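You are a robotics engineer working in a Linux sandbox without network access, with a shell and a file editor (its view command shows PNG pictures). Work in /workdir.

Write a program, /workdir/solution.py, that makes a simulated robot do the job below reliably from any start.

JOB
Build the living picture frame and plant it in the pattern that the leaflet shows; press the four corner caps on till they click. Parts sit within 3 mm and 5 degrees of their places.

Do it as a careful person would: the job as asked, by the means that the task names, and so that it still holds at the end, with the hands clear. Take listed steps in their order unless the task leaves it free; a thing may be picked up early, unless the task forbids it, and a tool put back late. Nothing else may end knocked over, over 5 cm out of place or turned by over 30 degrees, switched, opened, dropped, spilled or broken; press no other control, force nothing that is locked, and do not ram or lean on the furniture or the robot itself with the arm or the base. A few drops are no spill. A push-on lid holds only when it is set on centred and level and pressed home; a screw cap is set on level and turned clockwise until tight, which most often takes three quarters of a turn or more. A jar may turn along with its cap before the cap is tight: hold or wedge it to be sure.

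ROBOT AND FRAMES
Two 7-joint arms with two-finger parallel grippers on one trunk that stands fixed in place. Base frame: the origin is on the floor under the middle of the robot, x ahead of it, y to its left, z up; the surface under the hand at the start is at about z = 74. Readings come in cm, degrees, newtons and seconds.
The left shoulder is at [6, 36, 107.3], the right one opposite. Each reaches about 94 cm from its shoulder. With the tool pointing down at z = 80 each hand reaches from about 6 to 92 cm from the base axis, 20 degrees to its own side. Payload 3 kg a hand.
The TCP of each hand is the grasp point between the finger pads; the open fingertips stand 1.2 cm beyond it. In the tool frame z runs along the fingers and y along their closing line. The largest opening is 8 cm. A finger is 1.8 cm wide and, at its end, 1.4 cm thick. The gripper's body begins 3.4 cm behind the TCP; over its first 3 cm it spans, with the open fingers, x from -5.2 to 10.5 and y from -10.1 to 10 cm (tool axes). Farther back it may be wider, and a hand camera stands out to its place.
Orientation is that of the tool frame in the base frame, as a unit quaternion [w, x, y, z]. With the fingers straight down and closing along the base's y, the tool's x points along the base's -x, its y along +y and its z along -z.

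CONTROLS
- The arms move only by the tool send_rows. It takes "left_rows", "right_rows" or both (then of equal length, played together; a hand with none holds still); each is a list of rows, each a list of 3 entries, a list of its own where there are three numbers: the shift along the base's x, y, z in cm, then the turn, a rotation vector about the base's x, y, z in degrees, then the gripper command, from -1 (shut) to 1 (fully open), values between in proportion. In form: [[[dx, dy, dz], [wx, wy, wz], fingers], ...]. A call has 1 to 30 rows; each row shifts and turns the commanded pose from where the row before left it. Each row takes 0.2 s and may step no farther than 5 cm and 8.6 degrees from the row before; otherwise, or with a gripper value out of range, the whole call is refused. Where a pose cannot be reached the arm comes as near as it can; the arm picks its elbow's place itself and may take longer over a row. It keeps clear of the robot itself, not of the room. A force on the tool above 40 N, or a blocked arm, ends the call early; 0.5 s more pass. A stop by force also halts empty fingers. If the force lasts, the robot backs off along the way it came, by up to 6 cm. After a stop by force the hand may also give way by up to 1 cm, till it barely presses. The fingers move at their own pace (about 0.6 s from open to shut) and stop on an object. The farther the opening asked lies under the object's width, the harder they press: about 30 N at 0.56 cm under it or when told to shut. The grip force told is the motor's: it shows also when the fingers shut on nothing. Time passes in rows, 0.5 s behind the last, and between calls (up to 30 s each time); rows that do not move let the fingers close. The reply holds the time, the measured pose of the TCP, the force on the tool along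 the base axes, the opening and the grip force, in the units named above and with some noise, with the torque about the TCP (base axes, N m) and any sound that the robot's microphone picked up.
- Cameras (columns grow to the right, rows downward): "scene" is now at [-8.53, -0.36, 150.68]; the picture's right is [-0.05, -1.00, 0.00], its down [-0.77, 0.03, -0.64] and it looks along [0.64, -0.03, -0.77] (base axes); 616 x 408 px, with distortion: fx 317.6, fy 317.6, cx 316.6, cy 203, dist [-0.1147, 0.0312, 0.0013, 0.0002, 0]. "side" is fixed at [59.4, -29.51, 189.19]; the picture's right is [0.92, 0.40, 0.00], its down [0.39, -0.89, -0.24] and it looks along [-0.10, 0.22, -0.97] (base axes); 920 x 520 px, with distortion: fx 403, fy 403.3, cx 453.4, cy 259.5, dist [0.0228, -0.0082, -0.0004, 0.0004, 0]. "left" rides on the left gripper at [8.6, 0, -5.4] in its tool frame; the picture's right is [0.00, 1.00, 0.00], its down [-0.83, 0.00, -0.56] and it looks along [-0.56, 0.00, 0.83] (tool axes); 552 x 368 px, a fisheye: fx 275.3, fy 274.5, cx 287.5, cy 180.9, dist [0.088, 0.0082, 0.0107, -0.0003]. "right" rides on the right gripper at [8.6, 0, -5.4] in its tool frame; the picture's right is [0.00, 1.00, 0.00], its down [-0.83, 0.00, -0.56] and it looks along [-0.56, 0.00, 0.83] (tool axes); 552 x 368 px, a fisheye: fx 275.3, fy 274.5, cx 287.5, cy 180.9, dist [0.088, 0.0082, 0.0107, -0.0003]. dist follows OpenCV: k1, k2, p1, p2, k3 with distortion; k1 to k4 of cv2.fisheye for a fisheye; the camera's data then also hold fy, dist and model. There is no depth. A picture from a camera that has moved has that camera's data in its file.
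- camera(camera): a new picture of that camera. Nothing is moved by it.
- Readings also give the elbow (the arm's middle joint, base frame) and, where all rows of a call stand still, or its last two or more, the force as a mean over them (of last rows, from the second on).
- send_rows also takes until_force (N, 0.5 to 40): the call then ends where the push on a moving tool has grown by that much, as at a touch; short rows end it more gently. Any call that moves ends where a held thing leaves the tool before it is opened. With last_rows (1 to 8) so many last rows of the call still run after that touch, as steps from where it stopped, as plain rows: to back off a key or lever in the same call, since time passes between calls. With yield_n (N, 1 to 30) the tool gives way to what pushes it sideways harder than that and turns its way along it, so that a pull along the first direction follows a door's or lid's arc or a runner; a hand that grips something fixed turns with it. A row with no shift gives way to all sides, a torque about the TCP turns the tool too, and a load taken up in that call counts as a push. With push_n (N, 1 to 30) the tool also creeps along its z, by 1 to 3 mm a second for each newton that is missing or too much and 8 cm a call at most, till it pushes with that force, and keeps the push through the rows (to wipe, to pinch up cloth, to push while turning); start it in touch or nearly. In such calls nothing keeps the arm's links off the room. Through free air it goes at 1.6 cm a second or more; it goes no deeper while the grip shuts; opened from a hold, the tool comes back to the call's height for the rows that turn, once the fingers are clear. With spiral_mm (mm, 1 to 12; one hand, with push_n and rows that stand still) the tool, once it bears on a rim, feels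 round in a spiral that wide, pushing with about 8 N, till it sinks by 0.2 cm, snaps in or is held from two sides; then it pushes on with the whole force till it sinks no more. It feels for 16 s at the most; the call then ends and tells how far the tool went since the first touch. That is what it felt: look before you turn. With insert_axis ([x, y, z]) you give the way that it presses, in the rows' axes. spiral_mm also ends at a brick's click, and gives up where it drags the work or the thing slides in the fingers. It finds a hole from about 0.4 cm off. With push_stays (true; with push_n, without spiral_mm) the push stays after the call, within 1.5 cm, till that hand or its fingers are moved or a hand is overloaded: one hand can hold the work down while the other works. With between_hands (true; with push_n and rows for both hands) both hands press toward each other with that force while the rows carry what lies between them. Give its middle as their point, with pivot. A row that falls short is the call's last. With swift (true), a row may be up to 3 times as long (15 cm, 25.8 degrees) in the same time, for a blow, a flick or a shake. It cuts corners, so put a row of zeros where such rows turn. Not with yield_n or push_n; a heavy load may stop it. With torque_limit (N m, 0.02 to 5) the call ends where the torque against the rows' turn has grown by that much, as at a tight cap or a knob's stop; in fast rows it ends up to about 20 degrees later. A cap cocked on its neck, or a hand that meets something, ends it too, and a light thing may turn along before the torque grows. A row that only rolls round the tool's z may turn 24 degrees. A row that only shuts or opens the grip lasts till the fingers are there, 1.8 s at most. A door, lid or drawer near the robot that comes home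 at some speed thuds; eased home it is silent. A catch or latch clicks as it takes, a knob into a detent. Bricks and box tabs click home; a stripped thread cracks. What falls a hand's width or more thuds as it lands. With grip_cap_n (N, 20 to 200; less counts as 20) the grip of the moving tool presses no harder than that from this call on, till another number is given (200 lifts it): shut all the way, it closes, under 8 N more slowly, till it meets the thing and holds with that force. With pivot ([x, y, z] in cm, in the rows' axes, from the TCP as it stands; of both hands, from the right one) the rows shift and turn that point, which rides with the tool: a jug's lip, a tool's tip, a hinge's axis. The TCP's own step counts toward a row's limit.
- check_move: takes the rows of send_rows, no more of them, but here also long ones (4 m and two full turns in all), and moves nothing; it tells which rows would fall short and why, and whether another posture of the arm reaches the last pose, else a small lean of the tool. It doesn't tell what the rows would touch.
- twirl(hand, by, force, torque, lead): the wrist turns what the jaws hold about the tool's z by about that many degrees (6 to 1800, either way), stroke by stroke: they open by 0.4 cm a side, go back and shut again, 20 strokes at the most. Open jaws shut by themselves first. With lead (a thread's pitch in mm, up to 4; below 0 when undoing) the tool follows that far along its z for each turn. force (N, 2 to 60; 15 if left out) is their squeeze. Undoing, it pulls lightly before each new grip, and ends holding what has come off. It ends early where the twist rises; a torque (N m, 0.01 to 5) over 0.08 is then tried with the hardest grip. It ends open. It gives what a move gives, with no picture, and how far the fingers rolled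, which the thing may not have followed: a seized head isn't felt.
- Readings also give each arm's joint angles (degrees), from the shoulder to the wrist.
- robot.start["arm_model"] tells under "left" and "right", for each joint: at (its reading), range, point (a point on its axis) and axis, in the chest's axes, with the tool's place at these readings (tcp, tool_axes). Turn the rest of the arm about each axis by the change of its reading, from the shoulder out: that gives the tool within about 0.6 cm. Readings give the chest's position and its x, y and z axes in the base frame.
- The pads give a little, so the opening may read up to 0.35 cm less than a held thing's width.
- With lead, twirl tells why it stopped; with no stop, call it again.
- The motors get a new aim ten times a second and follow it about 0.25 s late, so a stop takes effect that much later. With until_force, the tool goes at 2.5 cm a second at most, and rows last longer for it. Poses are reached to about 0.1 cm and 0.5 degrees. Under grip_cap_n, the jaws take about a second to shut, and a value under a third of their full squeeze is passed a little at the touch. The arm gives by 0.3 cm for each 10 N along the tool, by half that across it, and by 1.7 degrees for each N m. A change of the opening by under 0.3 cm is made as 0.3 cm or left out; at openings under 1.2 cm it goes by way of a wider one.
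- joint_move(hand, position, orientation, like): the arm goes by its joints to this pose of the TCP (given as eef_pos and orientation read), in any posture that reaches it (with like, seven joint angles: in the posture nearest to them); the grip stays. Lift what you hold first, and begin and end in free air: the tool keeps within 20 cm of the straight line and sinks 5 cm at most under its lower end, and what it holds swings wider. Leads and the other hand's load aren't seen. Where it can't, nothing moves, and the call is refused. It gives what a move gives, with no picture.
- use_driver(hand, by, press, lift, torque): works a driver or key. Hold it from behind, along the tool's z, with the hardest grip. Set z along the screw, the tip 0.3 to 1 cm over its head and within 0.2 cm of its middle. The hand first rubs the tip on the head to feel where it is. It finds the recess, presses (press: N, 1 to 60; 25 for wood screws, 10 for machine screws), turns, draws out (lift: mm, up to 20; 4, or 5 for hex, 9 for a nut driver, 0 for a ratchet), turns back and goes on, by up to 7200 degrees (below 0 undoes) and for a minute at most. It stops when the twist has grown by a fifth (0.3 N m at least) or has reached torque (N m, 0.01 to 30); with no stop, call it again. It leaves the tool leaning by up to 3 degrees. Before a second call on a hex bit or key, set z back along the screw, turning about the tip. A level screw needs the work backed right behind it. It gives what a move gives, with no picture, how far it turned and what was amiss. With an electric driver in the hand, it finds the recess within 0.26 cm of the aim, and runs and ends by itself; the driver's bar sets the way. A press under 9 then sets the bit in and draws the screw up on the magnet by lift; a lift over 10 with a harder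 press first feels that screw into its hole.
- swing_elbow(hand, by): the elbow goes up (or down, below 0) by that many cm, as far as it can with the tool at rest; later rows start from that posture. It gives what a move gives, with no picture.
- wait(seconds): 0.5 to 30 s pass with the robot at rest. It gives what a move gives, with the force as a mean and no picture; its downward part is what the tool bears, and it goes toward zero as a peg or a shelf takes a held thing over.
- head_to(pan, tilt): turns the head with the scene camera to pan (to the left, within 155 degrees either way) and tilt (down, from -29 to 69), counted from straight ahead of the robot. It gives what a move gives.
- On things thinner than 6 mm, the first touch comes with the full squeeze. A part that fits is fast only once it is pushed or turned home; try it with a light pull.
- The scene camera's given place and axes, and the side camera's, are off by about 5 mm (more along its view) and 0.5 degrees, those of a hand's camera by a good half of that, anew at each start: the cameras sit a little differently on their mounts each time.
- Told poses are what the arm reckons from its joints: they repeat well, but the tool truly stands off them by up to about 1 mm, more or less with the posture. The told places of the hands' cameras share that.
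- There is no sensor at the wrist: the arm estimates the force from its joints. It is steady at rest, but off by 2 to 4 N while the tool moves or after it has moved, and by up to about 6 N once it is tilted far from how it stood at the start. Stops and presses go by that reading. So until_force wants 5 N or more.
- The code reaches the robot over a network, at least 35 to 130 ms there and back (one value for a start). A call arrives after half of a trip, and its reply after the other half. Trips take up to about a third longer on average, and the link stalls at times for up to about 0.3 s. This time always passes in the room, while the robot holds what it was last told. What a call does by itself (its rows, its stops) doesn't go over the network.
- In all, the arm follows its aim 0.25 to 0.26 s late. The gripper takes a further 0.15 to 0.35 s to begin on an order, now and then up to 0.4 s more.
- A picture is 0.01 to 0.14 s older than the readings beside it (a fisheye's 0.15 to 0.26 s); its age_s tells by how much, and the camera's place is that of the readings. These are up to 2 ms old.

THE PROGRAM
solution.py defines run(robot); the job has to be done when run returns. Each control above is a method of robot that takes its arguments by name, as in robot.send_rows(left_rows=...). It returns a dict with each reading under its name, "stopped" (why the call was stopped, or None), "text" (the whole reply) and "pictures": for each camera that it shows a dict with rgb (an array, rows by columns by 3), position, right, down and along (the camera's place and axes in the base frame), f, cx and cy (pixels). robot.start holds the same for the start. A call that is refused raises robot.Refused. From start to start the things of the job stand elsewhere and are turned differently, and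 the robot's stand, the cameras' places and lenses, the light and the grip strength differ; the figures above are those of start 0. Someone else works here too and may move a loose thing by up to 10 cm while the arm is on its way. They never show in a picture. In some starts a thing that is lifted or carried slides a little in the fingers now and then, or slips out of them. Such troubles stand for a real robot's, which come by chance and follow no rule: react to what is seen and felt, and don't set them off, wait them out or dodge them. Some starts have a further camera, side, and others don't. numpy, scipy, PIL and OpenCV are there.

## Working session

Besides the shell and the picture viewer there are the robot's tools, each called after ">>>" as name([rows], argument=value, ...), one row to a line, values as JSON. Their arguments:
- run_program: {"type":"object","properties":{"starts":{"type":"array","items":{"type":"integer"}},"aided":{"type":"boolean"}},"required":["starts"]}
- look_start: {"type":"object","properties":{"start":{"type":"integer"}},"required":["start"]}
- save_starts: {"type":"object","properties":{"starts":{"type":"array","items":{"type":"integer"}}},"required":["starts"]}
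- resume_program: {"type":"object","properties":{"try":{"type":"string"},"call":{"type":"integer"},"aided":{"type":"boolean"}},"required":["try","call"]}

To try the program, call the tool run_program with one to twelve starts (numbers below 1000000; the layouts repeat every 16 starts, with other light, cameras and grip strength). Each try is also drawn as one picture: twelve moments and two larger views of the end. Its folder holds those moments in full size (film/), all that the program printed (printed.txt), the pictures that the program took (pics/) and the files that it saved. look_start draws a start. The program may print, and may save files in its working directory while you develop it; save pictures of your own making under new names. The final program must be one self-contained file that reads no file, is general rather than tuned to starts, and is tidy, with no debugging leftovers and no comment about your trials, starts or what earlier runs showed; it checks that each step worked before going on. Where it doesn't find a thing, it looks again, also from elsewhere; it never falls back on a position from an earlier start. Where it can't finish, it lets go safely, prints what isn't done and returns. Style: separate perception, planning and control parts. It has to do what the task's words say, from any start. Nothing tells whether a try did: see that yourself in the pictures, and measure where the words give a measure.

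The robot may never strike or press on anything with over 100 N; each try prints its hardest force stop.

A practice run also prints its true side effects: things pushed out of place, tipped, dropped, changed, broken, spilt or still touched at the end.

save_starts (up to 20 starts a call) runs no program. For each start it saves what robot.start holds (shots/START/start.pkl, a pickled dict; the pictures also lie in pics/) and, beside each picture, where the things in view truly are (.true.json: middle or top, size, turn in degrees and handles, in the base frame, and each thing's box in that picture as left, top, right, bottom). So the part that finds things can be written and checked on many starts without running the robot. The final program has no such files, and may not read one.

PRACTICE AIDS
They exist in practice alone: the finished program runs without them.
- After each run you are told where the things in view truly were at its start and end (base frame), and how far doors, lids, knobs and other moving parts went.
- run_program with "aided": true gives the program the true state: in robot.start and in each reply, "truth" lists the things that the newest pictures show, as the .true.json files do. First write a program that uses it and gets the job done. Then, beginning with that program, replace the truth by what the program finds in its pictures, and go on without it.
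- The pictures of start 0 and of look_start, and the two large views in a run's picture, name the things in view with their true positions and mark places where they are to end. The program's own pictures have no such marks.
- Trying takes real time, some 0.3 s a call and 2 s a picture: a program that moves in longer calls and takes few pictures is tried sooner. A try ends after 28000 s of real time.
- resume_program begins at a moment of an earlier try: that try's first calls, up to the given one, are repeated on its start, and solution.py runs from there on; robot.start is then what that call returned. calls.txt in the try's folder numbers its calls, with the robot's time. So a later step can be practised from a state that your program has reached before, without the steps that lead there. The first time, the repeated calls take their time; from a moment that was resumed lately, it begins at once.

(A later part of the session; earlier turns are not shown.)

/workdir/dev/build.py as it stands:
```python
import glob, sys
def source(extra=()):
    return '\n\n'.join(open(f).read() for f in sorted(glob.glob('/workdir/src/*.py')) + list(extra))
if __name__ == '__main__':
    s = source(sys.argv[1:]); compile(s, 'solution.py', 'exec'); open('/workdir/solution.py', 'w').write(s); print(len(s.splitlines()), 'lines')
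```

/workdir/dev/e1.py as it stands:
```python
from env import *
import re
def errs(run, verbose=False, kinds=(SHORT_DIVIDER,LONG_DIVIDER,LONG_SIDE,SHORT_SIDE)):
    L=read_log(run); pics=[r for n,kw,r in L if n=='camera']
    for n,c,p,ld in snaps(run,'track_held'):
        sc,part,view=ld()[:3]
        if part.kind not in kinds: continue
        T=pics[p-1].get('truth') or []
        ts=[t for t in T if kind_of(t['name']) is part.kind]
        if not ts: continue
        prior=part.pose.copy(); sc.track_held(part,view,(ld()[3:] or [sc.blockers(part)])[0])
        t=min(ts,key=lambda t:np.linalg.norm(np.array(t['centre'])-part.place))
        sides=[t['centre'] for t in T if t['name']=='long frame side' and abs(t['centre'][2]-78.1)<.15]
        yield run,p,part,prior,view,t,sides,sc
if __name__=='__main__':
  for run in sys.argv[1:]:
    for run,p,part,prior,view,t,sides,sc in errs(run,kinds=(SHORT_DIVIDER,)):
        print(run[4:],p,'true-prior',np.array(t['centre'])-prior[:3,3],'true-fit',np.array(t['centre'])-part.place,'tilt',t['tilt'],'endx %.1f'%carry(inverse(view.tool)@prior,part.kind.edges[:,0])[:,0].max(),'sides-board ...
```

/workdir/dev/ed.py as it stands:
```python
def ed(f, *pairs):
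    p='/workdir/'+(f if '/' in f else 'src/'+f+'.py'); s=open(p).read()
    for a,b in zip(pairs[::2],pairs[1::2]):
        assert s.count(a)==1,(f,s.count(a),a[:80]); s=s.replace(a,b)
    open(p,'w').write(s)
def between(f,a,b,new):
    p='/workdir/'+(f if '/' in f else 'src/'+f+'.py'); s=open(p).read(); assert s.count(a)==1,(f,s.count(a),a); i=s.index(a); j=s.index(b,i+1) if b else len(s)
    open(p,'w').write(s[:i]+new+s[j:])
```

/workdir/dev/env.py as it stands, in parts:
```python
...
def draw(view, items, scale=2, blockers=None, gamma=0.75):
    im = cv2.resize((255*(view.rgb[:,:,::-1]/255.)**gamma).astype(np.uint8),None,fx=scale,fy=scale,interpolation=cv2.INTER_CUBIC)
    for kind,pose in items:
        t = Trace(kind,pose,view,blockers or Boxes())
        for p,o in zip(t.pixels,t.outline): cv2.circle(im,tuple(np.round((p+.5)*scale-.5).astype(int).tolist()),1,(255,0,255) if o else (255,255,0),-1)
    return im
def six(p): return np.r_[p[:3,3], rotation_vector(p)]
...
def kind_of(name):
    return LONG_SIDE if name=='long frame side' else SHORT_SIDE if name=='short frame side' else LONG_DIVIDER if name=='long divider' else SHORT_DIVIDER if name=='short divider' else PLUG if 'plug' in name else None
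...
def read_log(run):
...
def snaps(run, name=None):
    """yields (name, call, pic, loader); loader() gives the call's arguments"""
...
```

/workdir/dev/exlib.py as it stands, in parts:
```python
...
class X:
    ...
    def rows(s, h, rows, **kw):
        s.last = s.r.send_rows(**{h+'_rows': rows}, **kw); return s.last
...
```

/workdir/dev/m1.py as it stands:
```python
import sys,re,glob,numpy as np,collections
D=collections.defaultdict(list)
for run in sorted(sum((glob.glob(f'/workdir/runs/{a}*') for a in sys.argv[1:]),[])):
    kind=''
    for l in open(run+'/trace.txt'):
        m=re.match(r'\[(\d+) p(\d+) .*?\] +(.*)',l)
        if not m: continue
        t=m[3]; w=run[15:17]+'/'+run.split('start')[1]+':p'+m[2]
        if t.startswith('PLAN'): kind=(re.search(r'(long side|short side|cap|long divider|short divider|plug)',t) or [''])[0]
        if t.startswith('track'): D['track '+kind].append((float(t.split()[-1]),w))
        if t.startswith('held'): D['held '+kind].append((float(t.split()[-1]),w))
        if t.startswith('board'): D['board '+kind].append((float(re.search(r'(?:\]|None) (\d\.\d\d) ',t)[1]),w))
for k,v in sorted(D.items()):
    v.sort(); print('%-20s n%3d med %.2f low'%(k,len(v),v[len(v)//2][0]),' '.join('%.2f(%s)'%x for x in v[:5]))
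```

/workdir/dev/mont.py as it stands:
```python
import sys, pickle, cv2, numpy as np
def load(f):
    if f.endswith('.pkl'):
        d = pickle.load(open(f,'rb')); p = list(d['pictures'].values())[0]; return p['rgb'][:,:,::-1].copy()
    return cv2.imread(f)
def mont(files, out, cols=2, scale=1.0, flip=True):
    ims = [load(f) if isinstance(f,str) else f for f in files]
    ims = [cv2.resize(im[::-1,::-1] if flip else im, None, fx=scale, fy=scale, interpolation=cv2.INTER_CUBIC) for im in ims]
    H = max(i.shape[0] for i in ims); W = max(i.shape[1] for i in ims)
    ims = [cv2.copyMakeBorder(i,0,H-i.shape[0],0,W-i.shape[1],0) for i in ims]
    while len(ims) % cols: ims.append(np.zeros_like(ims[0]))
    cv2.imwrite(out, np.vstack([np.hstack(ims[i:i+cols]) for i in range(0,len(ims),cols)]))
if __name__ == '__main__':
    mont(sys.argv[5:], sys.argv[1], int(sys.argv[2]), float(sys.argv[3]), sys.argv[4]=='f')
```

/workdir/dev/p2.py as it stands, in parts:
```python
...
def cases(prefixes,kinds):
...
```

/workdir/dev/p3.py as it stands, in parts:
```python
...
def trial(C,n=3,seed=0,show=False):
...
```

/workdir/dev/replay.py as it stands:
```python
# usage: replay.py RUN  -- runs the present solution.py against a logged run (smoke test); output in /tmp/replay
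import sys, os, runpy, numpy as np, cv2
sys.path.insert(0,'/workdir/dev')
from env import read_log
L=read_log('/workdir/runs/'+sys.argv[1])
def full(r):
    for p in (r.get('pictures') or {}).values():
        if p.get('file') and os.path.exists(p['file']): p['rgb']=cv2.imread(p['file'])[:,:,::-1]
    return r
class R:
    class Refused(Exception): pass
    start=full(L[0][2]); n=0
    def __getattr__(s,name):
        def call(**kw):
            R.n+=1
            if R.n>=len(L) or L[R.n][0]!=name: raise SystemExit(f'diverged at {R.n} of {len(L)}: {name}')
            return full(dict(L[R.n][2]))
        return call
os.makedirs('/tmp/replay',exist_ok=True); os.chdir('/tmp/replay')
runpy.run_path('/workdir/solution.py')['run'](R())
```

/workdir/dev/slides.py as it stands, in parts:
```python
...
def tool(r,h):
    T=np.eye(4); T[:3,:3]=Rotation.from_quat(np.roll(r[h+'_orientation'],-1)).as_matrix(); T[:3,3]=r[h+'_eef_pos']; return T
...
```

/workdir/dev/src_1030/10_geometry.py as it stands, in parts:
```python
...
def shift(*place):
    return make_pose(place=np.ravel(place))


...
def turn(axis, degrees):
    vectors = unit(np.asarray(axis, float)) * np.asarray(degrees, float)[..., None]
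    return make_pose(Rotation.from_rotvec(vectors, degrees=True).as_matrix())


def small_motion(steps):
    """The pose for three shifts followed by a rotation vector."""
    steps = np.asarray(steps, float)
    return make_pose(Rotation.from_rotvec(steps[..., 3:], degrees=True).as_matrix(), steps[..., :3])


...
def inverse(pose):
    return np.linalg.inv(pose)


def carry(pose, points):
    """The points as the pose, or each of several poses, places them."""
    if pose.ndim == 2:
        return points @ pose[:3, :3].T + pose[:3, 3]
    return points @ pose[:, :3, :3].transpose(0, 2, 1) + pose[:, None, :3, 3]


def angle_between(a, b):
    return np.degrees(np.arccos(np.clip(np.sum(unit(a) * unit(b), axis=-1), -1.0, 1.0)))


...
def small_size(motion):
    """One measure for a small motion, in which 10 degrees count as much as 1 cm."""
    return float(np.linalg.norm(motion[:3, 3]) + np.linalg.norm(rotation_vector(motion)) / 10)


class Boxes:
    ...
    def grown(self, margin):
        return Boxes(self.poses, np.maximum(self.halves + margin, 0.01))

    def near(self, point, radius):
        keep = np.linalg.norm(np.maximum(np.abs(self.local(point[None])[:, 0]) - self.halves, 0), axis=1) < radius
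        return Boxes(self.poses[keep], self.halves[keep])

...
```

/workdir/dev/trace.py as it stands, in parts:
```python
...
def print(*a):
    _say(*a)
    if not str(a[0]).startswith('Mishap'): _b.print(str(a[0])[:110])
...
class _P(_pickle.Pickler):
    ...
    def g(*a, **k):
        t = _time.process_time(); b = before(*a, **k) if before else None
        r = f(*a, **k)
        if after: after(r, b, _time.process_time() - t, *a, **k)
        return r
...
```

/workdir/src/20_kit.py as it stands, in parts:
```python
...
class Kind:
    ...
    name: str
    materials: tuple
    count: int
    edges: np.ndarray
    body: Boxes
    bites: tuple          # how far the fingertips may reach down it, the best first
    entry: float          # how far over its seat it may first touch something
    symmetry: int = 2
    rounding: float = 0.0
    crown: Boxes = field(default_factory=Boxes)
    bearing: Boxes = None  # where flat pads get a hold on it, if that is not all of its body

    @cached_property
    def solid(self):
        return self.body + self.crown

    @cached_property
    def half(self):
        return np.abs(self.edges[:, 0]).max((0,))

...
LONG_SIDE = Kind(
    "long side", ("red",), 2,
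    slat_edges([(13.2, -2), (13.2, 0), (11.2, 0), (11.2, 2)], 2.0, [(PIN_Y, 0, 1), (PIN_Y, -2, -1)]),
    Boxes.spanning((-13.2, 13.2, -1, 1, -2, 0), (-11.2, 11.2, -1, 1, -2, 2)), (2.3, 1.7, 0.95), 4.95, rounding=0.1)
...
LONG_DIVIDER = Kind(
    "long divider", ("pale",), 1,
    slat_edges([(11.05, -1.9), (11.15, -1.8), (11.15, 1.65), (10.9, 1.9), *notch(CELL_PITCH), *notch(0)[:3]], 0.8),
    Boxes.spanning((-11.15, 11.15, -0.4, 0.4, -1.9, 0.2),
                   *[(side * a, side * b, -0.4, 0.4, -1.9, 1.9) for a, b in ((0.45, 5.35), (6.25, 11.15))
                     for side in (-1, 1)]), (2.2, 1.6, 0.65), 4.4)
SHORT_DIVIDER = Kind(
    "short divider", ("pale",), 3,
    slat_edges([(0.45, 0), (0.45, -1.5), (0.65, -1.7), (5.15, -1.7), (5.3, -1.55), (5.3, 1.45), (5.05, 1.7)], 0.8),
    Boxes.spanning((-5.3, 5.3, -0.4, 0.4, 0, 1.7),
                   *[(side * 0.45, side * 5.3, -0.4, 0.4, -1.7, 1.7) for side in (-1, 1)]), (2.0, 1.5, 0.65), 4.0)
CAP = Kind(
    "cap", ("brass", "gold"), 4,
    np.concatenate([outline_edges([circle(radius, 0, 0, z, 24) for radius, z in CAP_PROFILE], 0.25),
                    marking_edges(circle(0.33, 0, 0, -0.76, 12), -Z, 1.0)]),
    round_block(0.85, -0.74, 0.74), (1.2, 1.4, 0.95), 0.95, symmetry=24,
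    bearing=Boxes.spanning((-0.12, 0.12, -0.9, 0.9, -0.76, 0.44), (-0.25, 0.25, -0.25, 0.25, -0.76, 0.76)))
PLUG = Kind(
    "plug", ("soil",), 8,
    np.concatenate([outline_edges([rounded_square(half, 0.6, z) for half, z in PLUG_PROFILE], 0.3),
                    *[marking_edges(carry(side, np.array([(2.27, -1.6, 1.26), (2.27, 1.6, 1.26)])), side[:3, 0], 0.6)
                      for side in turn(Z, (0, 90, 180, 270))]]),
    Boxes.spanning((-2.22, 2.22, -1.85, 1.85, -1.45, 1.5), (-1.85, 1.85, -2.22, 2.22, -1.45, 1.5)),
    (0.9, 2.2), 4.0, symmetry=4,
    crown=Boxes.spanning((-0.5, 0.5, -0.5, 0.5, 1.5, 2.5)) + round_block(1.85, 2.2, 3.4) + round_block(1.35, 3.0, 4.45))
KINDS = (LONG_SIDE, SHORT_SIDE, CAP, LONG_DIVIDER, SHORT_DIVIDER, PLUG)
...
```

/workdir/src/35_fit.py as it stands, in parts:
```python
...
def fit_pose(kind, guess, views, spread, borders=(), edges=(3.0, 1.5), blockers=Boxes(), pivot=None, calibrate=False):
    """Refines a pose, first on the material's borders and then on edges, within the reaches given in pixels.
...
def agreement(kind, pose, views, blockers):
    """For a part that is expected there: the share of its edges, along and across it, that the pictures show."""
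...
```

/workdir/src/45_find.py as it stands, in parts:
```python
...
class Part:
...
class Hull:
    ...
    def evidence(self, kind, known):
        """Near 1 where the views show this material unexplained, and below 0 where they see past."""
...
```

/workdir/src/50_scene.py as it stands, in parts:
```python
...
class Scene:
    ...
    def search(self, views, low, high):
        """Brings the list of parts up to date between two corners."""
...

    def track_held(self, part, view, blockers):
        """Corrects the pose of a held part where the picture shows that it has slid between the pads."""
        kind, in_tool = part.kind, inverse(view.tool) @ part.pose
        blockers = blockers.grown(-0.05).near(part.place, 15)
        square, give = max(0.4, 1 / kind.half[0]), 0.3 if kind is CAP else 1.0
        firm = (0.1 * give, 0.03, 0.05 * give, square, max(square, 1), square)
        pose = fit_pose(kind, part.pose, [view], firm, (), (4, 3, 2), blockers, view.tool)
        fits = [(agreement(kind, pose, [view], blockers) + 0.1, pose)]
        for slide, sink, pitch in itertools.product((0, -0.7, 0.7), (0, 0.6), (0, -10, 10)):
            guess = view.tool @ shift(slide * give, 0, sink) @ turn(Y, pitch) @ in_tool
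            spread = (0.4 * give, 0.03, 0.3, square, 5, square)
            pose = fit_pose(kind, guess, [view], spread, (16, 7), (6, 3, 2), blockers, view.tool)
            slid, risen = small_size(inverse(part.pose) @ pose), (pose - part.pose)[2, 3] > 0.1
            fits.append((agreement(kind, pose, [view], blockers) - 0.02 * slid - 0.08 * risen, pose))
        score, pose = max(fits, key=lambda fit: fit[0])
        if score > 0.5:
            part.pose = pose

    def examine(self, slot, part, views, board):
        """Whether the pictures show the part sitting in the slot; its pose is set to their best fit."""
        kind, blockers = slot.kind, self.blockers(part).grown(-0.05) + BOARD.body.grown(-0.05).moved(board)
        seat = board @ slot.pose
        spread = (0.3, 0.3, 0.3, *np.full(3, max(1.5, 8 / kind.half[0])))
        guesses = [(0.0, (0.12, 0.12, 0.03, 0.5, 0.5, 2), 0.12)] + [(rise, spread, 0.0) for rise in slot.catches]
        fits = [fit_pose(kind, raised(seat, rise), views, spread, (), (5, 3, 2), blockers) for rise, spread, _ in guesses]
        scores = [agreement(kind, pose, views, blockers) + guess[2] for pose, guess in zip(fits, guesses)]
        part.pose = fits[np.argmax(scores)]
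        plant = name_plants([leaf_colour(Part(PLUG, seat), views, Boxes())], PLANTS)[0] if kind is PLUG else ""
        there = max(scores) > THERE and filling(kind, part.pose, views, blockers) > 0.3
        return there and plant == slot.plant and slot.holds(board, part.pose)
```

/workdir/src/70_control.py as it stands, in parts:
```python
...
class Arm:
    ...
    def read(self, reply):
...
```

```bash
cd /workdir/dev; cat > m2.py <<'E'
import sys,re,glob,numpy as np
for run in sorted(sum((glob.glob(f'/workdir/runs/{a}*') for a in sys.argv[1:]),[])):
    kind=''
    for l in open(run+'/trace.txt'):
        m=re.match(r'\[(\d+) p(\d+) .*?\] +(.*)',l)
        if not m: continue
        t=m[3]
        if t.startswith('PLAN'): kind=(re.search(r'(long side|short side|cap|long divider|short divider|plug)',t) or [''])[0]; g=re.search(r'g\[.*?\]',t); g=g and g[0]
        if t.startswith('held'):
            v=np.array(re.search(r'\[(.*?)\]',t)[1].split(),float)
            if abs(v[0])>.25 or abs(v[2])>.3 or abs(v[4])>6: print(run[14:],m[2],kind,g,v[[0,2,4]],t.split()[-1])
E
python3 m2.py 020 022 023 027; cat > p4.py <<'E'
from p3 import *
C=cases(['023','027'],KINDS)
for k in (LONG_SIDE,CAP,LONG_DIVIDER,SHORT_DIVIDER):
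    c=[x for x in C if x[3].kind is k]; print(k.name); print(trial(c[::2][:14],show=True))
E
python3 p4.py
```

```text
020_start37 61 short divider g[-2.1, 0.0, 0.9] [1.19 0.09 1.  ] 0.66
020_start37 69 short divider g[-2.1, 0.0, 0.9] [1.08 0.09 0.83] 0.66
020_start37 94 plug g[0.0, 0.0, 1.8] [-0.35  0.22  5.29] 0.67
020_start38 60 short divider g[-2.1, 0.0, 0.9] [1.3  0.16 2.14] 0.70
020_start41 32 long side g[-10.0, 0.0, 0.9] [ 0.31  1.67 -4.5 ] 0.75
020_start41 62 cap g[0.2, 0.2, 0.8] [-0.49  0.38  0.63] 0.76
020_start41 64 cap g[0.0, 0.0, 1.0] [ 0.27 -0.19  8.4 ] 0.71
020_start45 62 short divider g[2.1, 0.0, 0.9] [-0.7   0.17  2.16] 0.52
020_start45 66 short divider g[-2.1, 0.0, 0.9] [-0.91  0.2   2.64] 0.53
020_start47 58 long divider g[3.5, -0.0, 0.9] [-0.74 -0.05 -0.28] 0.66
020_start47 62 short divider g[-2.1, 0.0, 0.9] [-0.67  0.04  1.08] 0.53
020_start47 70 short divider g[2.1, 0.0, 0.9] [-0.69 -0.04  0.01] 0.56
022_start35 54 short divider g[2.1, 0.0, 0.9] [0.46 0.27 3.71] 0.92
022_start35 56 short divider g[2.1, 0.0, 0.9] [ 0.5  -0.18 -2.92] 0.80
022_start35 57 short divider g[2.1, 0.0, 0.9] [-0.95 -0.02 -0.28] 0.86
022_start35 60 short divider g[2.1, 0.0, 0.9] [0.52 0.11 2.45] 0.95
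022_start39 52 short divider g[-2.1, 0.0, 0.9] [ 0.34 -0.06 -1.85] 0.88
022_start41 42 cap g[0.1, 0.0, 1.1] [-0.29 -0.01  4.64] 0.84
022_start41 66 short divider g[2.1, -0.0, 0.9] [0.53 0.49 0.06] 0.81
022_start41 69 short divider g[2.1, -0.0, 0.9] [  0.71   0.49 -10.31] 0.88
022_start41 71 short divider g[2.1, -0.0, 0.9] [  1.23   0.64 -12.03] 0.68
022_start41 72 short divider g[2.1, -0.0, 0.9] [ 1.07  0.63 -8.54] 0.62
022_start44 60 short divider g[-2.1, 0.0, 0.9] [-1.000e-02  9.300e-01 -2.082e+01] 0.80
022_start46 27 long side g[7.7, -0.0, 0.9] [ 0.07  1.05 -0.19] 0.92
023_start44 77 cap g[0.0, 0.9, 0.0] [ 0.27 -0.07 -2.19] 0.98
027_start152 64 short divider g[2.1, 0.0, 0.9] [ 0.64 -0.15 -2.67] 0.83
027_start152 66 short divider g[2.1, 0.0, 0.9] [-0.63  0.17  2.54] 0.88
027_start155 95 plug g[-0.0, -0.3, 1.8] [-0.27  0.21  5.74] 0.90
027_start44 93 plug g[0.3, -0.0, 1.8] [ 0.13 -0.35 -5.32] 0.66
long side
start34 23 [ 0.    0.23 -0.  ] [0.03 0.03 0.4 ] 0.88 0.82
m0 0.00 m1 0.07 m2 0.00
cap
start36 47 [-0.    0.33 -0.  ] [0.16 0.01 0.15] 0.90 0.93
start44 71 [0.   0.34 0.  ] [0.18 0.01 0.21] 0.87 0.94
start44 71 [-0.3   0.34 17.16] [0.23 0.01 0.24] 0.87 0.94
start44 83 [ 0.    0.32 -0.  ] [0.21 0.   0.2 ] 0.90 0.94
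start44 83 [ 0.03  0.15 18.96] [0.17 0.   0.18] 0.90 0.94
start44 95 [-0.    0.25 -0.  ] [0.2  0.01 0.2 ] 0.88 0.94
start44 107 [-0.36  0.   -0.  ] [0.19 0.01 0.2 ] 0.75 0.87
start44 107 [  0.05   0.09 -11.37] [0.21 0.01 0.21] 0.75 0.87
m0 0.07 m1 0.29 m2 0.21
long divider
start36 51 [ 0.    0.39 -0.  ] [0.06 0.01 0.57] 0.82 0.76
start152 51 [ 0.    0.23 -0.  ] [0.08 0.01 0.49] 0.89 0.85
start155 61 [-0.95  0.63 18.79] [0.14 0.01 0.77] 0.84 0.83
m0 0.00 m1 0.22 m2 0.11
short divider
start33 60 [ 0.    0.39 -0.  ] [0.05 0.01 0.43] 0.95 0.88
m0 0.00 m1 0.07 m2 0.00
```

```bash
cd /workdir/dev; grep -E " p6[2-7] " ../runs/027_start152/trace.txt | cut -c1-150; cat > p5.py <<'E'
from p2 import *
C=cases([sys.argv[1]],KINDS); ims=[]
for run,p,sc,part,view,bl,t in C:
    if str(p) in sys.argv[2:]:
        a=draw(view,[(part.kind,part.pose)],2); pr=part.pose; sc.track_held(part,view,bl); b=draw(view,[(part.kind,part.pose)],2); ims.append(np.vstack([a[:520,400:750],b[:520,400:750]]))
        print(p,t and (t['centre'],t['tilt']),pr[:3,3],part.place)
cv2.imwrite('/tmp/a.png',np.hstack(ims))
E
python3 p5.py 027_start152 63 64 66 67
```

```text
[396 p62 614s]   track True [ 0.    0.04  0.   -0.01 -0.02  0.03] sup 0.96
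[401 p62 622s]   hold 0.76
[406 p63 630s]   held [ 0.02  0.02 -0.    0.04 -0.21  0.23] sup 0.84
[409 p64 633s]   held [ 0.64  0.01 -0.15  0.02 -2.67  0.15] sup 0.83
[409 p64 633s]   board [ 0.02  0.01 -0.06] 0.84 [0.17 0.05 0.08]
[413 p64 638s]   lined [0.04 0.04] [ 0.15  0.1  -0.26]
[414 p64 640s]   rise 4.38 [0.08 0.06] F [ 0.4 -0.7  0.4]
[417 p65 643s]   board [0.01 0.01 0.01] 0.84 [0.2  0.06 0.03]
[422 p66 648s]   held [-0.63  0.01  0.17  0.05  2.54 -0.18] sup 0.88
[425 p67 652s]   held [ 0.    0.   -0.    0.04  0.14  0.07] sup 0.75
[425 p67 652s]   board [-0.02  0.   -0.02] 0.87 [0.2  0.07 0.03]
[429 p67 658s]   lined [ 0.01 -0.  ] [0.16 0.04 0.02]
[430 p67 662s]   rise 0.04 [0.01 0.04] F [0.3 0.  1.4]
63 ([50.1, -5.2, 88.2], 0) [50.11 -5.21 88.21] [50.1  -5.18 88.2 ]
64 ([62.3, -5.3, 84.6], 0) [62.26 -5.24 84.64] [61.67 -5.23 84.7 ]
66 ([50.8, -5.2, 88.4], 3) [50.22 -5.18 88.55] [50.81 -5.18 88.47]
67 ([62.2, -5.3, 84.6], 0) [62.19 -5.22 84.61] [62.18 -5.21 84.62]
```

View /tmp/a.png

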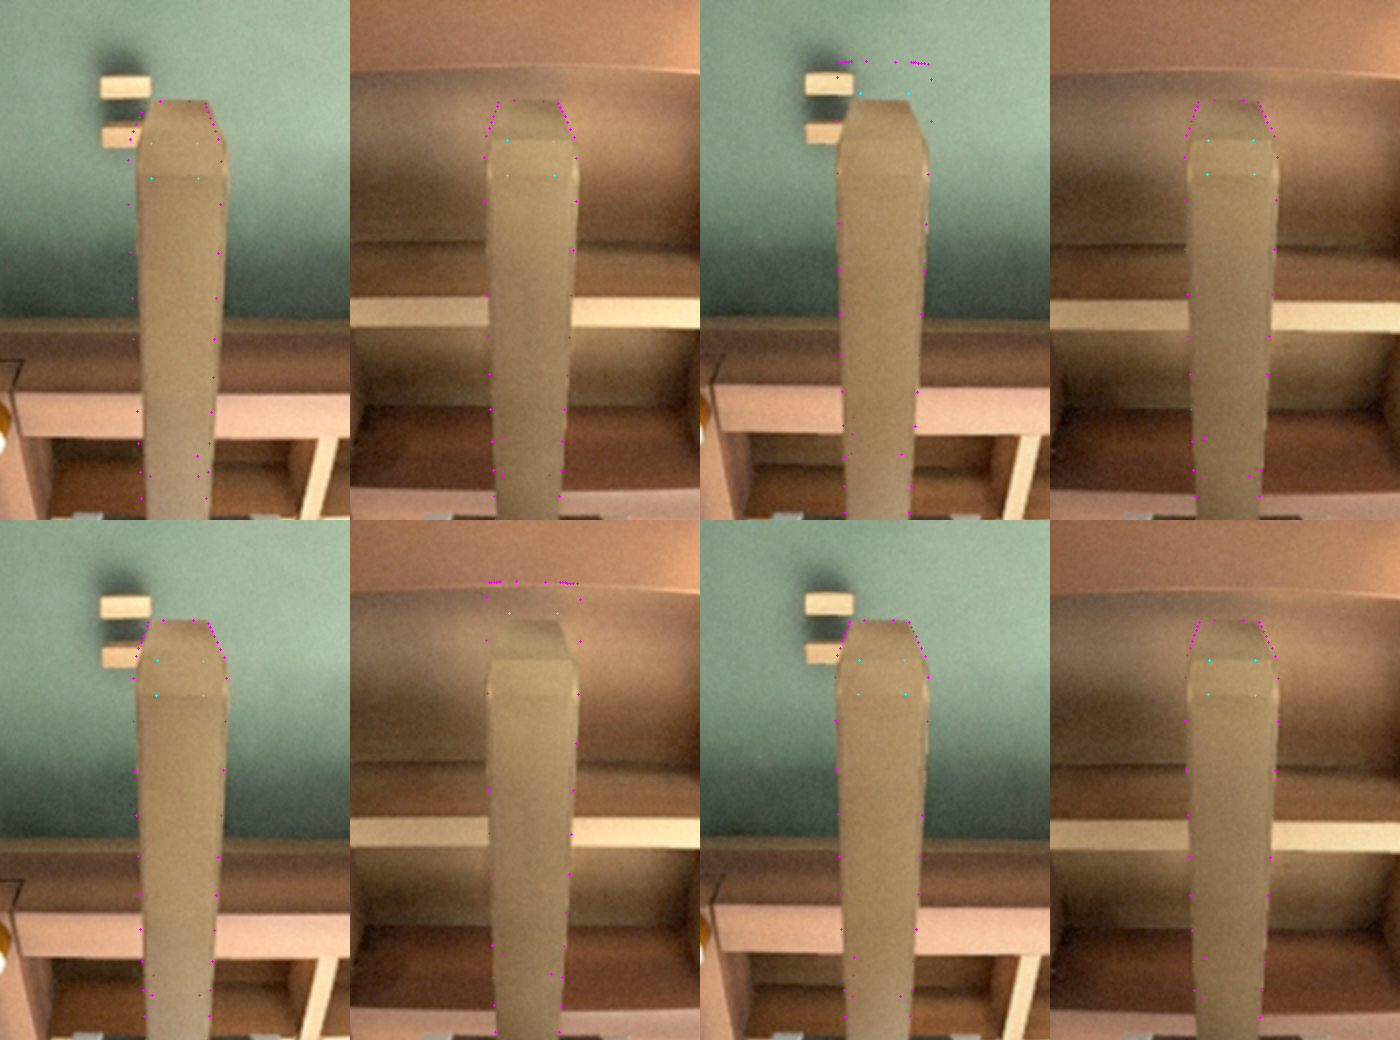

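```bash
cd /workdir/dev; cat > p6.py <<'E'
from env import *
import re
for run in sorted(os.path.basename(r) for a in ('015','016','017','018','019','02') for r in glob.glob(f'/workdir/runs/{a}*')):
    if not os.path.exists(f'/workdir/runs/{run}/snaps.pkl'): continue
    try: L=read_log(run)
    except Exception: continue
    pics=[r for n,kw,r in L if n=='camera']; base=None
    try:
      for n,c,p,ld in snaps(run):
        if n=='track': base=None
        if n!='track_held': continue
        sc,part,view=ld()[:3]
        ts=[t for t in pics[p-1].get('truth') or [] if kind_of(t['name']) is part.kind]
        if not ts: continue
        t=min(ts,key=lambda t:np.linalg.norm(np.array(t['centre'])-part.place))
        if base is None: base=inverse(view.tool)@part.pose; first=True; last=0
        pr=view.tool@base; true=np.array(t['centre'])-(pr[:3,2]*(t['size'][2]/2-1.5) if part.kind is PLUG else 0)
        d=view.tool[:3,:3].T@(true-pr[:3,3]); size=np.linalg.norm(d)+abs(t['tilt']-angle_between(pr[:3,2],Z))/10
        if abs(size-last)>(.75 if part.kind is PLUG else .35): print(run,p,'first' if first else '',part.kind.name,'centre in tool',base[:3,3],'moved',d,'tilt',t['tilt'],'tool tilt %.0f'%angle_between(view.tool[:3,2],-Z)); last=size
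        first=False
    except Exception as e: print(run,'err',repr(e)[:50])
E
python3 p6.py
```

```text
015_start0 61 first short divider centre in tool [ 2.16 -0.01  1.01] moved [-0.05 -0.03  0.27] tilt 4 tool tilt 0
015_start15 35 first short side centre in tool [-1.41  0.    0.93] moved [-0.09  0.15 -0.21] tilt 1 tool tilt 0
015_start15 69 first short divider centre in tool [ 2.1  -0.    0.94] moved [-0.11  0.02  0.92] tilt 4 tool tilt 0
015_start15 79 first plug centre in tool [0.03 0.   1.67] moved [-0.09 -0.05  0.18] tilt 6 tool tilt 20
020_start41 32  long side centre in tool [-9.6  -0.    2.53] moved [0.08 0.11 1.12] tilt 0 tool tilt 6
022_start41 62 first short divider centre in tool [-2.08  0.    0.98] moved [-0.41  0.03 -0.01] tilt 0 tool tilt 0
022_start41 63  short divider centre in tool [-2.08  0.    0.98] moved [-0.36  0.04 -0.22] tilt 5 tool tilt 1
022_start41 65  short divider centre in tool [-2.08  0.    0.98] moved [-0.51  0.   -0.63] tilt 13 tool tilt 0
022_start41 66  short divider centre in tool [-2.08  0.    0.98] moved [-0.44  0.08 -0.97] tilt 21 tool tilt 0
022_start41 68  short divider centre in tool [-2.08  0.    0.98] moved [-0.43  0.03 -1.17] tilt 24 tool tilt 1
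022_start41 71  short divider centre in tool [-2.08  0.    0.98] moved [-0.35  0.06 -1.16] tilt 14 tool tilt 11
022_start44 60 first short divider centre in tool [2.13 0.   0.95] moved [-0.64 -0.1   2.07] tilt 28 tool tilt 0
022_start46 27 first long side centre in tool [-7.68 -0.    0.95] moved [-0.01  0.11  1.2 ] tilt 0 tool tilt 1
022_start46 138 first plug centre in tool [ 0.06 -0.    2.04] moved [-0.13 -0.    0.28] tilt 6 tool tilt 30
```

```bash
cd /workdir/dev; python3 - <<'E'
from ed import *
between('50_scene','    def track_held(','    def examine(','''    def track_held(self, part, view, blockers):
        """Corrects the pose of a held part where the picture shows that it has moved between the pads.

        Mostly it stays as it is, or it sinks and tips under its weight; sliding sideways takes more evidence.
        """
        kind, blockers = part.kind, blockers.grown(-0.05).near(part.place, 15)
        pads = view.tool @ shift(0, 0, 0.3) @ turn(Y, np.degrees(np.arctan2(-view.tool[2, 0], -view.tool[2, 2])))
        in_pads, square, give = inverse(pads) @ part.pose, max(0.4, 1 / kind.half[0]), 0.4 if kind is CAP else 1.0
        roll, pitch = max(square, kind.taper), max(square, kind.taper, 1)
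        guesses = [((0, 0, 0, *tip), (0.1 * give, 0.03, 0.07 * give, roll, pitch, square), 0.1)
                   for tip in {(a * kind.taper, b * kind.taper, 0) for a, b in ((0, 0), (1, 0), (-1, 0), (0, 1), (0, -1))}]
        guesses += [((0, 0, sink * give, 0, 0, 0), (0.04, 0.03, 0.3, roll, 2 * pitch, square), 0.03)
                    for sink in (0.3, 0.7, 1.1, 1.5)]
        guesses += [((slide * give, 0, sink * give, 0, tip, 0), (0.3 * give, 0.03, 0.4, roll, 5, square), 0.0)
                    for slide, tip in ((0.6, 0), (-0.6, 0), (0, 8), (0, -8), (0, 18), (0, -18)) for sink in (0.1, 0.8)]
        fits = []
        for motion, spread, credit in guesses:
            borders, edges = ((), (5, 3, 2)) if credit > 0.05 else ((14, 7), (6, 3, 2))
            pose = fit_pose(kind, pads @ small_motion(motion) @ in_pads, [view], spread, borders, edges, blockers, pads)
            moved = inverse(pads) @ pose @ inverse(in_pads)
            doubt = 0.02 * small_size(moved) + np.minimum(0.25 * np.abs([moved[0, 3], min(moved[2, 3], 0)]), 0.1).sum()
            fits.append((agreement(kind, pose, [view], blockers) + credit - doubt, pose))
        score, pose = max(fits, key=lambda fit: fit[0])
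        if score > 0.5:
            part.pose = pose

''')
ed('20_kit','''    rounding: float = 0.0
''','''    rounding: float = 0.0
    taper: float = 0.0    # how far it may rock between the pads, because its sides slant
''','''(0.9, 2.2), 4.0, symmetry=4,''','''(0.9, 2.2), 4.0, symmetry=4, taper=3.5,''')
E
cat > p3.py <<'E'
from p2 import *
def trial(C,n=4,seed=0,show=False):
    rnd=np.random.default_rng(seed); E=[]; ims=[]
    for run,p,sc,part,view,bl,t in C:
        k=part.kind; g=0.35 if k is CAP else 1; ref=Part(k,part.pose); sc.track_held(ref,view,bl)
        if small_size(inverse(ref.pose)@part.pose)>(.75 if k is PLUG else .35): print('  moved?',run[4:],p,six(inverse(view.tool)@ref.pose@inverse(part.pose)@view.tool)); continue
        pads=view.tool @ shift(0, 0, 0.3) @ turn(Y, np.degrees(np.arctan2(-view.tool[2, 0], -view.tool[2, 2])))
        for i in range(n):
            mode=(0,1,2,1)[i%4]
            s=np.array([rnd.uniform(-.8,.8)*g*(1,0,.3)[mode],0,rnd.uniform(0,1.3)*g*(mode!=0),0,rnd.uniform(-25,25)*(0,.15,1)[mode],0])
            q=Part(k,pads@inverse(small_motion(s))@inverse(pads)@ref.pose); sc.track_held(q,view,bl)
            pts=k.edges[::7,0]; e=np.abs((carry(q.pose,pts)-carry(ref.pose,pts))@view.tool[:3,:3]).max(0)
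            if not k.is_slat: e=np.abs((q.place-ref.place)@view.tool[:3,:3])
            E.append([mode,e[0],e[2]])
            if show and (e[0]>.15 or e[2]>.4): print(run[4:],p,s[[0,2,4]],e,'%.2f %.2f'%(agreement(k,ref.pose,[view],bl.grown(-.05)),agreement(k,q.pose,[view],bl.grown(-.05))))
    E=np.array(E); return ' '.join('m%d %.2f'%(m,((E[:,1]>.15)|(E[:,2]>.4))[E[:,0]==m].mean()) for m in range(3))
if __name__=='__main__':
  C=cases(['023','027'],KINDS)
  for k in [KINDS[int(i)] for i in sys.argv[1]]:
    c=[x for x in C if x[3].kind is k]; t=time.time(); sh=len(sys.argv)>2
    if k.is_slat:
        first=[x for i,x in enumerate(c) if i==0 or c[i-1][0]!=x[0] or c[i-1][1]!=x[1]-1]; second=[x for i,x in enumerate(c) if i and any(c[i-1] is f for f in first) and x[1]==c[i-1][1]+1]
        print(k.name,len(first),'first',trial(first[-20:],show=sh),'| second',trial(second[-20:],show=sh),'%.0fs'%(time.time()-t),flush=True)
    else: print(k.name,len(c),trial(c[::2][-24:],show=sh),'%.0fs'%(time.time()-t),flush=True)
E
(python3 p3.py 012 > /tmp/o1 2>&1 &  python3 p3.py 345 > /tmp/o2 2>&1; wait); cat /tmp/o1 /tmp/o2
```

```text
long side 20 first m0 0.05 m1 0.12 m2 0.20 | second m0 0.00 m1 0.10 m2 0.05 36s
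short side 20 first m0 0.00 m1 0.00 m2 0.05 | second m0 0.00 m1 0.00 m2 0.05 36s
cap 47 m0 0.42 m1 0.00 m2 0.08 18s
long divider 9 first m0 0.00 m1 0.39 m2 0.00 | second m0 0.22 m1 0.44 m2 0.11 19s
  moved? start152 66 [-0.63  0.01  0.17  0.04  2.55 -0.19]
short divider 28 first m0 0.00 m1 0.05 m2 0.00 | second m0 0.05 m1 0.10 m2 0.05 33s
plug 72 m0 0.00 m1 0.02 m2 0.17 33s
```

```bash
cd /workdir/dev; (python3 p3.py 03 v > /tmp/o1 2>&1 &  python3 p3.py 25 v > /tmp/o2 2>&1; wait); cat /tmp/o1 /tmp/o2 | cut -c1-100
```

```text
start33 28 [ 0.05  0.44 -5.42] [0.07 0.02 0.47] 0.92 0.91
start33 28 [0.   0.3  0.92] [0.08 0.   0.62] 0.92 0.89
start34 28 [0.   0.39 1.29] [0.12 0.02 0.97] 0.85 0.81
start34 28 [-0.14  1.22 -6.74] [0.07 0.01 0.42] 0.85 0.89
start36 28 [0.   0.15 1.72] [0.05 0.02 0.48] 0.84 0.85
start36 28 [0.   1.28 3.43] [0.06 0.02 0.46] 0.84 0.85
start107 28 [-0.01  1.27 13.78] [0.06 0.01 0.51] 0.88 0.88
start152 28 [ 0.58  0.   -0.  ] [0.07 0.08 0.48] 0.83 0.86
start152 28 [0.   0.25 0.2 ] [0.06 0.03 0.43] 0.83 0.85
start44 28 [ -0.2    0.75 -15.14] [0.06 0.   0.57] 0.93 0.92
start33 29 [0.   0.3  0.92] [0.08 0.01 0.66] 0.93 0.88
start36 29 [0.   0.15 1.72] [0.06 0.01 0.5 ] 0.91 0.90
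start36 29 [0.   1.28 3.43] [0.05 0.01 0.43] 0.91 0.90
start152 29 [-0.05  1.18  3.07] [0.07 0.01 0.42] 0.91 0.89
start152 29 [0.   0.25 0.2 ] [0.06 0.01 0.42] 0.91 0.88
long side 20 first m0 0.05 m1 0.12 m2 0.20 | second m0 0.00 m1 0.10 m2 0.05 35s
start36 51 [0.   0.3  0.92] [0.09 0.01 0.6 ] 0.82 0.79
start107 51 [0.   0.39 1.29] [0.1  0.01 0.83] 0.81 0.80
start107 51 [-0.    0.82  3.2 ] [0.13 0.02 0.86] 0.81 0.85
start152 51 [-0.    0.81  3.71] [0.1  0.01 0.59] 0.90 0.88
start152 51 [-0.    0.69  2.14] [0.07 0.01 0.45] 0.90 0.88
start155 61 [0.   0.15 1.72] [0.08 0.01 0.48] 0.84 0.86
start44 56 [0.   0.58 3.23] [0.14 0.03 1.4 ] 0.81 0.76
start32 57 [-0.    1.06  3.1 ] [0.09 0.   0.55] 0.87 0.87
start36 52 [ 0.05  0.44 -5.42] [0.1  0.01 0.62] 0.85 0.78
start36 52 [0.   0.3  0.92] [0.07 0.01 0.55] 0.85 0.81
start103 52 [-0.67  0.    0.  ] [0.08 0.01 0.66] 0.89 0.78
start107 52 [0.   0.39 1.29] [0.1  0.   0.82] 0.84 0.80
start107 52 [-0.    0.82  3.2 ] [0.18 0.02 1.78] 0.84 0.75
start152 52 [-0.    0.69  2.14] [0.05 0.01 0.44] 0.91 0.89
start155 62 [0.   0.15 1.72] [0.09 0.01 0.51] 0.88 0.86
start155 62 [0.   1.28 3.43] [0.17 0.01 1.08] 0.88 0.84
start44 57 [-0.56  0.    0.  ] [0.11 0.   0.65] 0.77 0.70
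start44 57 [0.   0.58 3.23] [0.13 0.02 1.42] 0.77 0.72
long divider 9 first m0 0.00 m1 0.39 m2 0.00 | second m0 0.22 m1 0.44 m2 0.11 19s
start32 47 [0.2 0.  0. ] [0.19 0.01 0.12] 0.92 0.89
start44 48 [-0.2  0.   0. ] [0.16 0.01 0.15] 0.87 0.92
start44 62 [-0.26  0.    0.  ] [0.18 0.   0.21] 0.90 0.86
start44 107 [0.25 0.   0.  ] [0.55 0.01 0.22] 0.77 0.76
start44 107 [-0.    0.44 13.78] [0.19 0.01 0.19] 0.77 0.86
start103 45 [ 0.21  0.   -0.  ] [0.21 0.01 0.12] 0.85 0.87
start103 49 [ 0.2  0.  -0. ] [0.17 0.01 0.09] 0.88 0.88
start107 49 [ -0.05   0.18 -21.86] [0.19 0.01 0.21] 0.91 0.79
start152 45 [0.21 0.   0.  ] [0.21 0.01 0.15] 0.86 0.90
start155 45 [-0.18  0.    0.  ] [0.17 0.01 0.13] 0.89 0.91
start155 59 [ 0.28  0.   -0.  ] [0.3  0.   0.16] 0.84 0.79
start44 49 [0.19 0.   0.  ] [0.15 0.01 0.12] 0.92 0.91
cap 47 m0 0.42 m1 0.00 m2 0.08 18s
start36 79 [  0.09   0.51 -18.25] [0.31 0.05 0.51] 0.85 0.62
start103 85 [  0.21   1.26 -24.26] [0.04 0.   1.2 ] 0.80 0.67
start152 74 [0.   0.54 2.47] [0.11 0.01 0.53] 0.66 0.61
start152 74 [ -0.24   0.47 -21.07] [0.57 0.03 0.6 ] 0.66 0.56
start155 95 [ -0.2    0.75 -15.14] [0.23 0.01 0.09] 0.75 0.72
plug 72 m0 0.00 m1 0.02 m2 0.17 32s
```

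```bash
cd /workdir/dev; python3 - <<'E'
from ed import *
ed('50_scene','(0.04, 0.03, 0.3, roll, 2 * pitch, square), 0.03)','(0.04, 0.03, 0.3, roll, 4, square), 0.06)','if credit > 0.05 else','if credit > 0.08 else')
E
cat > p7.py <<'E'
from p2 import *
C=cases(['023','027'],KINDS)
for k in KINDS:
    E=[]
    for run,p,sc,part,view,bl,t in C:
        if part.kind is not k: continue
        pr=part.pose; sc.track_held(part,view,bl); d=six(inverse(view.tool)@part.pose@inverse(pr)@view.tool)
        E.append([d[0],d[2],d[4],0 if t is None else t['tilt']-part.tilt])
    E=np.array(E); print(k.name,len(E),'sd',E.std(0),'max',np.abs(E).max(0))
E
(python3 p3.py 035 > /tmp/o1 2>&1 &  python3 p7.py > /tmp/o2 2>&1; wait); cat /tmp/o1 /tmp/o2 | cut -c1-120
```

```text
long side 20 first m0 0.05 m1 0.07 m2 0.15 | second m0 0.00 m1 0.03 m2 0.05 35s
long divider 9 first m0 0.00 m1 0.17 m2 0.00 | second m0 0.33 m1 0.33 m2 0.22 19s
plug 72 m0 0.00 m1 0.00 m2 0.12 30s
long side 60 sd [0.01 0.01 0.18 0.38] max [0.03 0.04 0.44 0.88]
short side 60 sd [0.01 0.01 0.16 0.34] max [0.07 0.04 0.54 0.81]
cap 47 sd [0.01 0.03 0.23 0.  ] max [0.03 0.14 0.96 0.  ]
long divider 18 sd [0.02 0.01 0.1  0.16] max [0.06 0.03 0.31 0.64]
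short divider 56 sd [0.08 0.03 0.39 0.29] max [0.63 0.17 2.55 0.91]
plug 72 sd [0.04 0.04 1.28 0.7 ] max [0.16 0.25 4.18 2.57]
```

```bash
cd /workdir/dev; cat > judge.py <<'E'
# usage: judge.py prefix... ; misfit of every part against the frame's own pose (aided runs: last truth; others: results/*.txt)
import sys,re,os; sys.path.insert(0,'/workdir/dev')
import pickle, glob, numpy as np
np.set_printoptions(precision=2, suppress=True, linewidth=200)
def log(run):
    f=open(run+'/log.pkl','rb'); L=[]
    while True:
        try: L.append(pickle.load(f))
        except EOFError: return L
SP={'long frame':([(6.4,0),(-6.4,0)],78.1,(1,.5)),'short frame':([(0,12.2),(0,-12.2)],78.1,(.7,1)),'long div':([(0,0)],77.6,(1,.3)),'short div':([(0,0),(0,5.8),(0,-5.8)],77.8,(.7,.5)),'plug':([(x,y) for x in (2.9,-2.9) for y in (8.7,2.9,-2.9,-8.7)],79.03,(0,0))}
def misfits(T):
    c=np.mean([t['centre'] for t in T if 'frame side' in t['name']],0)[:2]; rows=[]
    for n,(spots,z,w) in SP.items():
        for t in T:
            if n in t['name']:
                p=np.array(t['centre'][:2])-c; s=min(np.array(spots),key=lambda s:np.linalg.norm(p-s)); rows.append((n,t,s,p-s,np.array(w),z))
    J=lambda s:np.array([[1,0,-s[1]],[0,1,s[0]]])
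    x=np.linalg.lstsq(np.concatenate([J(s)*w[:,None] for n,t,s,d,w,z in rows]),np.concatenate([d*w for n,t,s,d,w,z in rows]),rcond=None)[0]
    return [(n,t,s,d-J(s)@x,t['centre'][2]-z,abs((t['yaw']-np.degrees(x[2])+45)%90-45)) for n,t,s,d,w,z in rows]
if __name__=='__main__':
  P=[]
  for run in sorted(sum((glob.glob(f'/workdir/runs/{a}*') for a in sys.argv[1:]),[])):
    L=log(run); T=L[-1][2].get('truth')
    if not T or 'built and planted' not in open(run+'/trace.txt').read(): print(run[14:],'not done'); continue
    M=misfits(T['things'] if isinstance(T,dict) else T); P+=[m[3] for m in M if m[0]=='plug']
    print(run[14:],'%.0fs'%(L[-2][2].get('time',0)),'|'.join(f"{n} "+'%.2f %.1f %.0f %.0f'%tuple(np.abs([(np.linalg.norm(m[3]),m[4],m[5],m[1].get('tilt',0)) for m in M if m[0]==n]).max(0)) for n in SP))
  P=np.array(P); print(len(P),'plugs mean',P.mean(0),'sd',P.std(0),'largest',np.sort(np.linalg.norm(P,axis=1))[-8:])
E
python3 judge.py 020 022 023 027
```

```text
020_start37 1003s long frame 0.09 0.0 0 0|short frame 0.07 0.0 0 0|long div 0.04 0.0 0 0|short div 0.04 0.0 0 0|plug 0.20 0.1 1 0
020_start38 999s long frame 0.07 0.0 0 0|short frame 0.07 0.0 0 0|long div 0.05 0.0 0 0|short div 0.07 0.0 0 0|plug 0.09 0.1 1 0
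020_start41 1548s long frame 0.10 0.0 0 0|short frame 0.07 0.0 0 0|long div 0.04 0.0 0 0|short div 0.10 0.0 2 1|plug 0.19 0.1 1 0
020_start45 938s long frame 0.07 0.0 0 0|short frame 0.08 0.0 0 0|long div 0.04 0.0 0 0|short div 0.05 0.0 1 0|plug 0.12 0.1 1 0
020_start46 not done
020_start47 1105s long frame 0.06 0.0 0 0|short frame 0.06 0.0 0 0|long div 0.05 0.0 0 0|short div 0.05 0.0 0 0|plug 0.11 0.1 1 0
022_start35 1011s long frame 0.07 0.0 0 0|short frame 0.08 0.0 0 0|long div 0.05 0.0 0 0|short div 0.13 0.0 0 0|plug 0.24 0.1 1 0
022_start39 990s long frame 0.08 0.0 0 0|short frame 0.08 0.0 0 0|long div 0.07 0.0 0 0|short div 0.06 0.0 0 0|plug 0.08 0.1 0 0
022_start41 not done
022_start42 915s long frame 0.12 0.0 0 0|short frame 0.07 0.0 0 0|long div 0.06 0.0 0 0|short div 0.07 0.0 0 3|plug 0.15 0.1 1 0
022_start44 not done
022_start46 1578s long frame 0.11 0.0 0 0|short frame 0.09 0.0 0 0|long div 0.05 0.0 0 0|short div 0.06 0.0 1 2|plug 0.20 0.1 1 0
023_start32 1018s long frame 0.07 0.0 0 0|short frame 0.06 0.0 0 0|long div 0.07 0.0 0 0|short div 0.08 0.0 1 1|plug 0.25 0.1 2 0
023_start33 1080s long frame 0.07 0.0 0 0|short frame 0.07 0.0 0 0|long div 0.04 0.0 0 0|short div 0.14 0.0 0 0|plug 0.23 0.1 1 0
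023_start34 974s long frame 0.07 0.0 0 0|short frame 0.11 0.0 0 0|long div 0.03 0.0 0 0|short div 0.05 0.0 0 0|plug 0.13 0.1 1 0
023_start36 932s long frame 0.10 0.0 0 0|short frame 0.06 0.0 0 0|long div 0.06 0.0 0 0|short div 0.07 0.0 0 0|plug 0.15 0.1 1 0
023_start41 not done
023_start44 not done
027_start103 971s long frame 0.06 0.0 0 0|short frame 0.12 0.0 0 0|long div 0.10 0.0 0 0|short div 0.11 0.0 2 0|plug 0.11 0.1 1 0
027_start107 979s long frame 0.12 0.0 0 0|short frame 0.07 0.0 0 0|long div 0.13 0.0 0 0|short div 0.13 0.0 1 0|plug 0.26 0.1 1 0
027_start152 1014s long frame 0.09 0.0 0 0|short frame 0.06 0.0 0 0|long div 0.06 0.0 0 0|short div 0.06 0.0 0 0|plug 0.22 0.1 1 0
027_start155 1016s long frame 0.08 0.0 0 0|short frame 0.12 0.0 0 0|long div 0.09 0.0 0 0|short div 0.10 0.0 0 0|plug 0.25 0.1 0 0
027_start41 not done
027_start44 992s long frame 0.07 0.0 0 0|short frame 0.11 0.0 0 0|long div 0.03 0.0 0 0|short div 0.09 0.0 0 0|plug 0.22 0.1 1 0
144 plugs mean [0.02 0.01] sd [0.07 0.08] largest [0.22 0.22 0.23 0.24 0.24 0.25 0.25 0.26]
```

```bash
cd /workdir; python3 dev/build.py dev/trace.py; python3 dev/lint.py; timeout 200 python3 dev/replay.py 027_start44 2>&1 | tail -2
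```

```text
2501 lines
unknown attrs set()
unused set()
unused local seat_cap {'slot'}
unused local lower_plug {'slot'}
The frame is built and planted.
```

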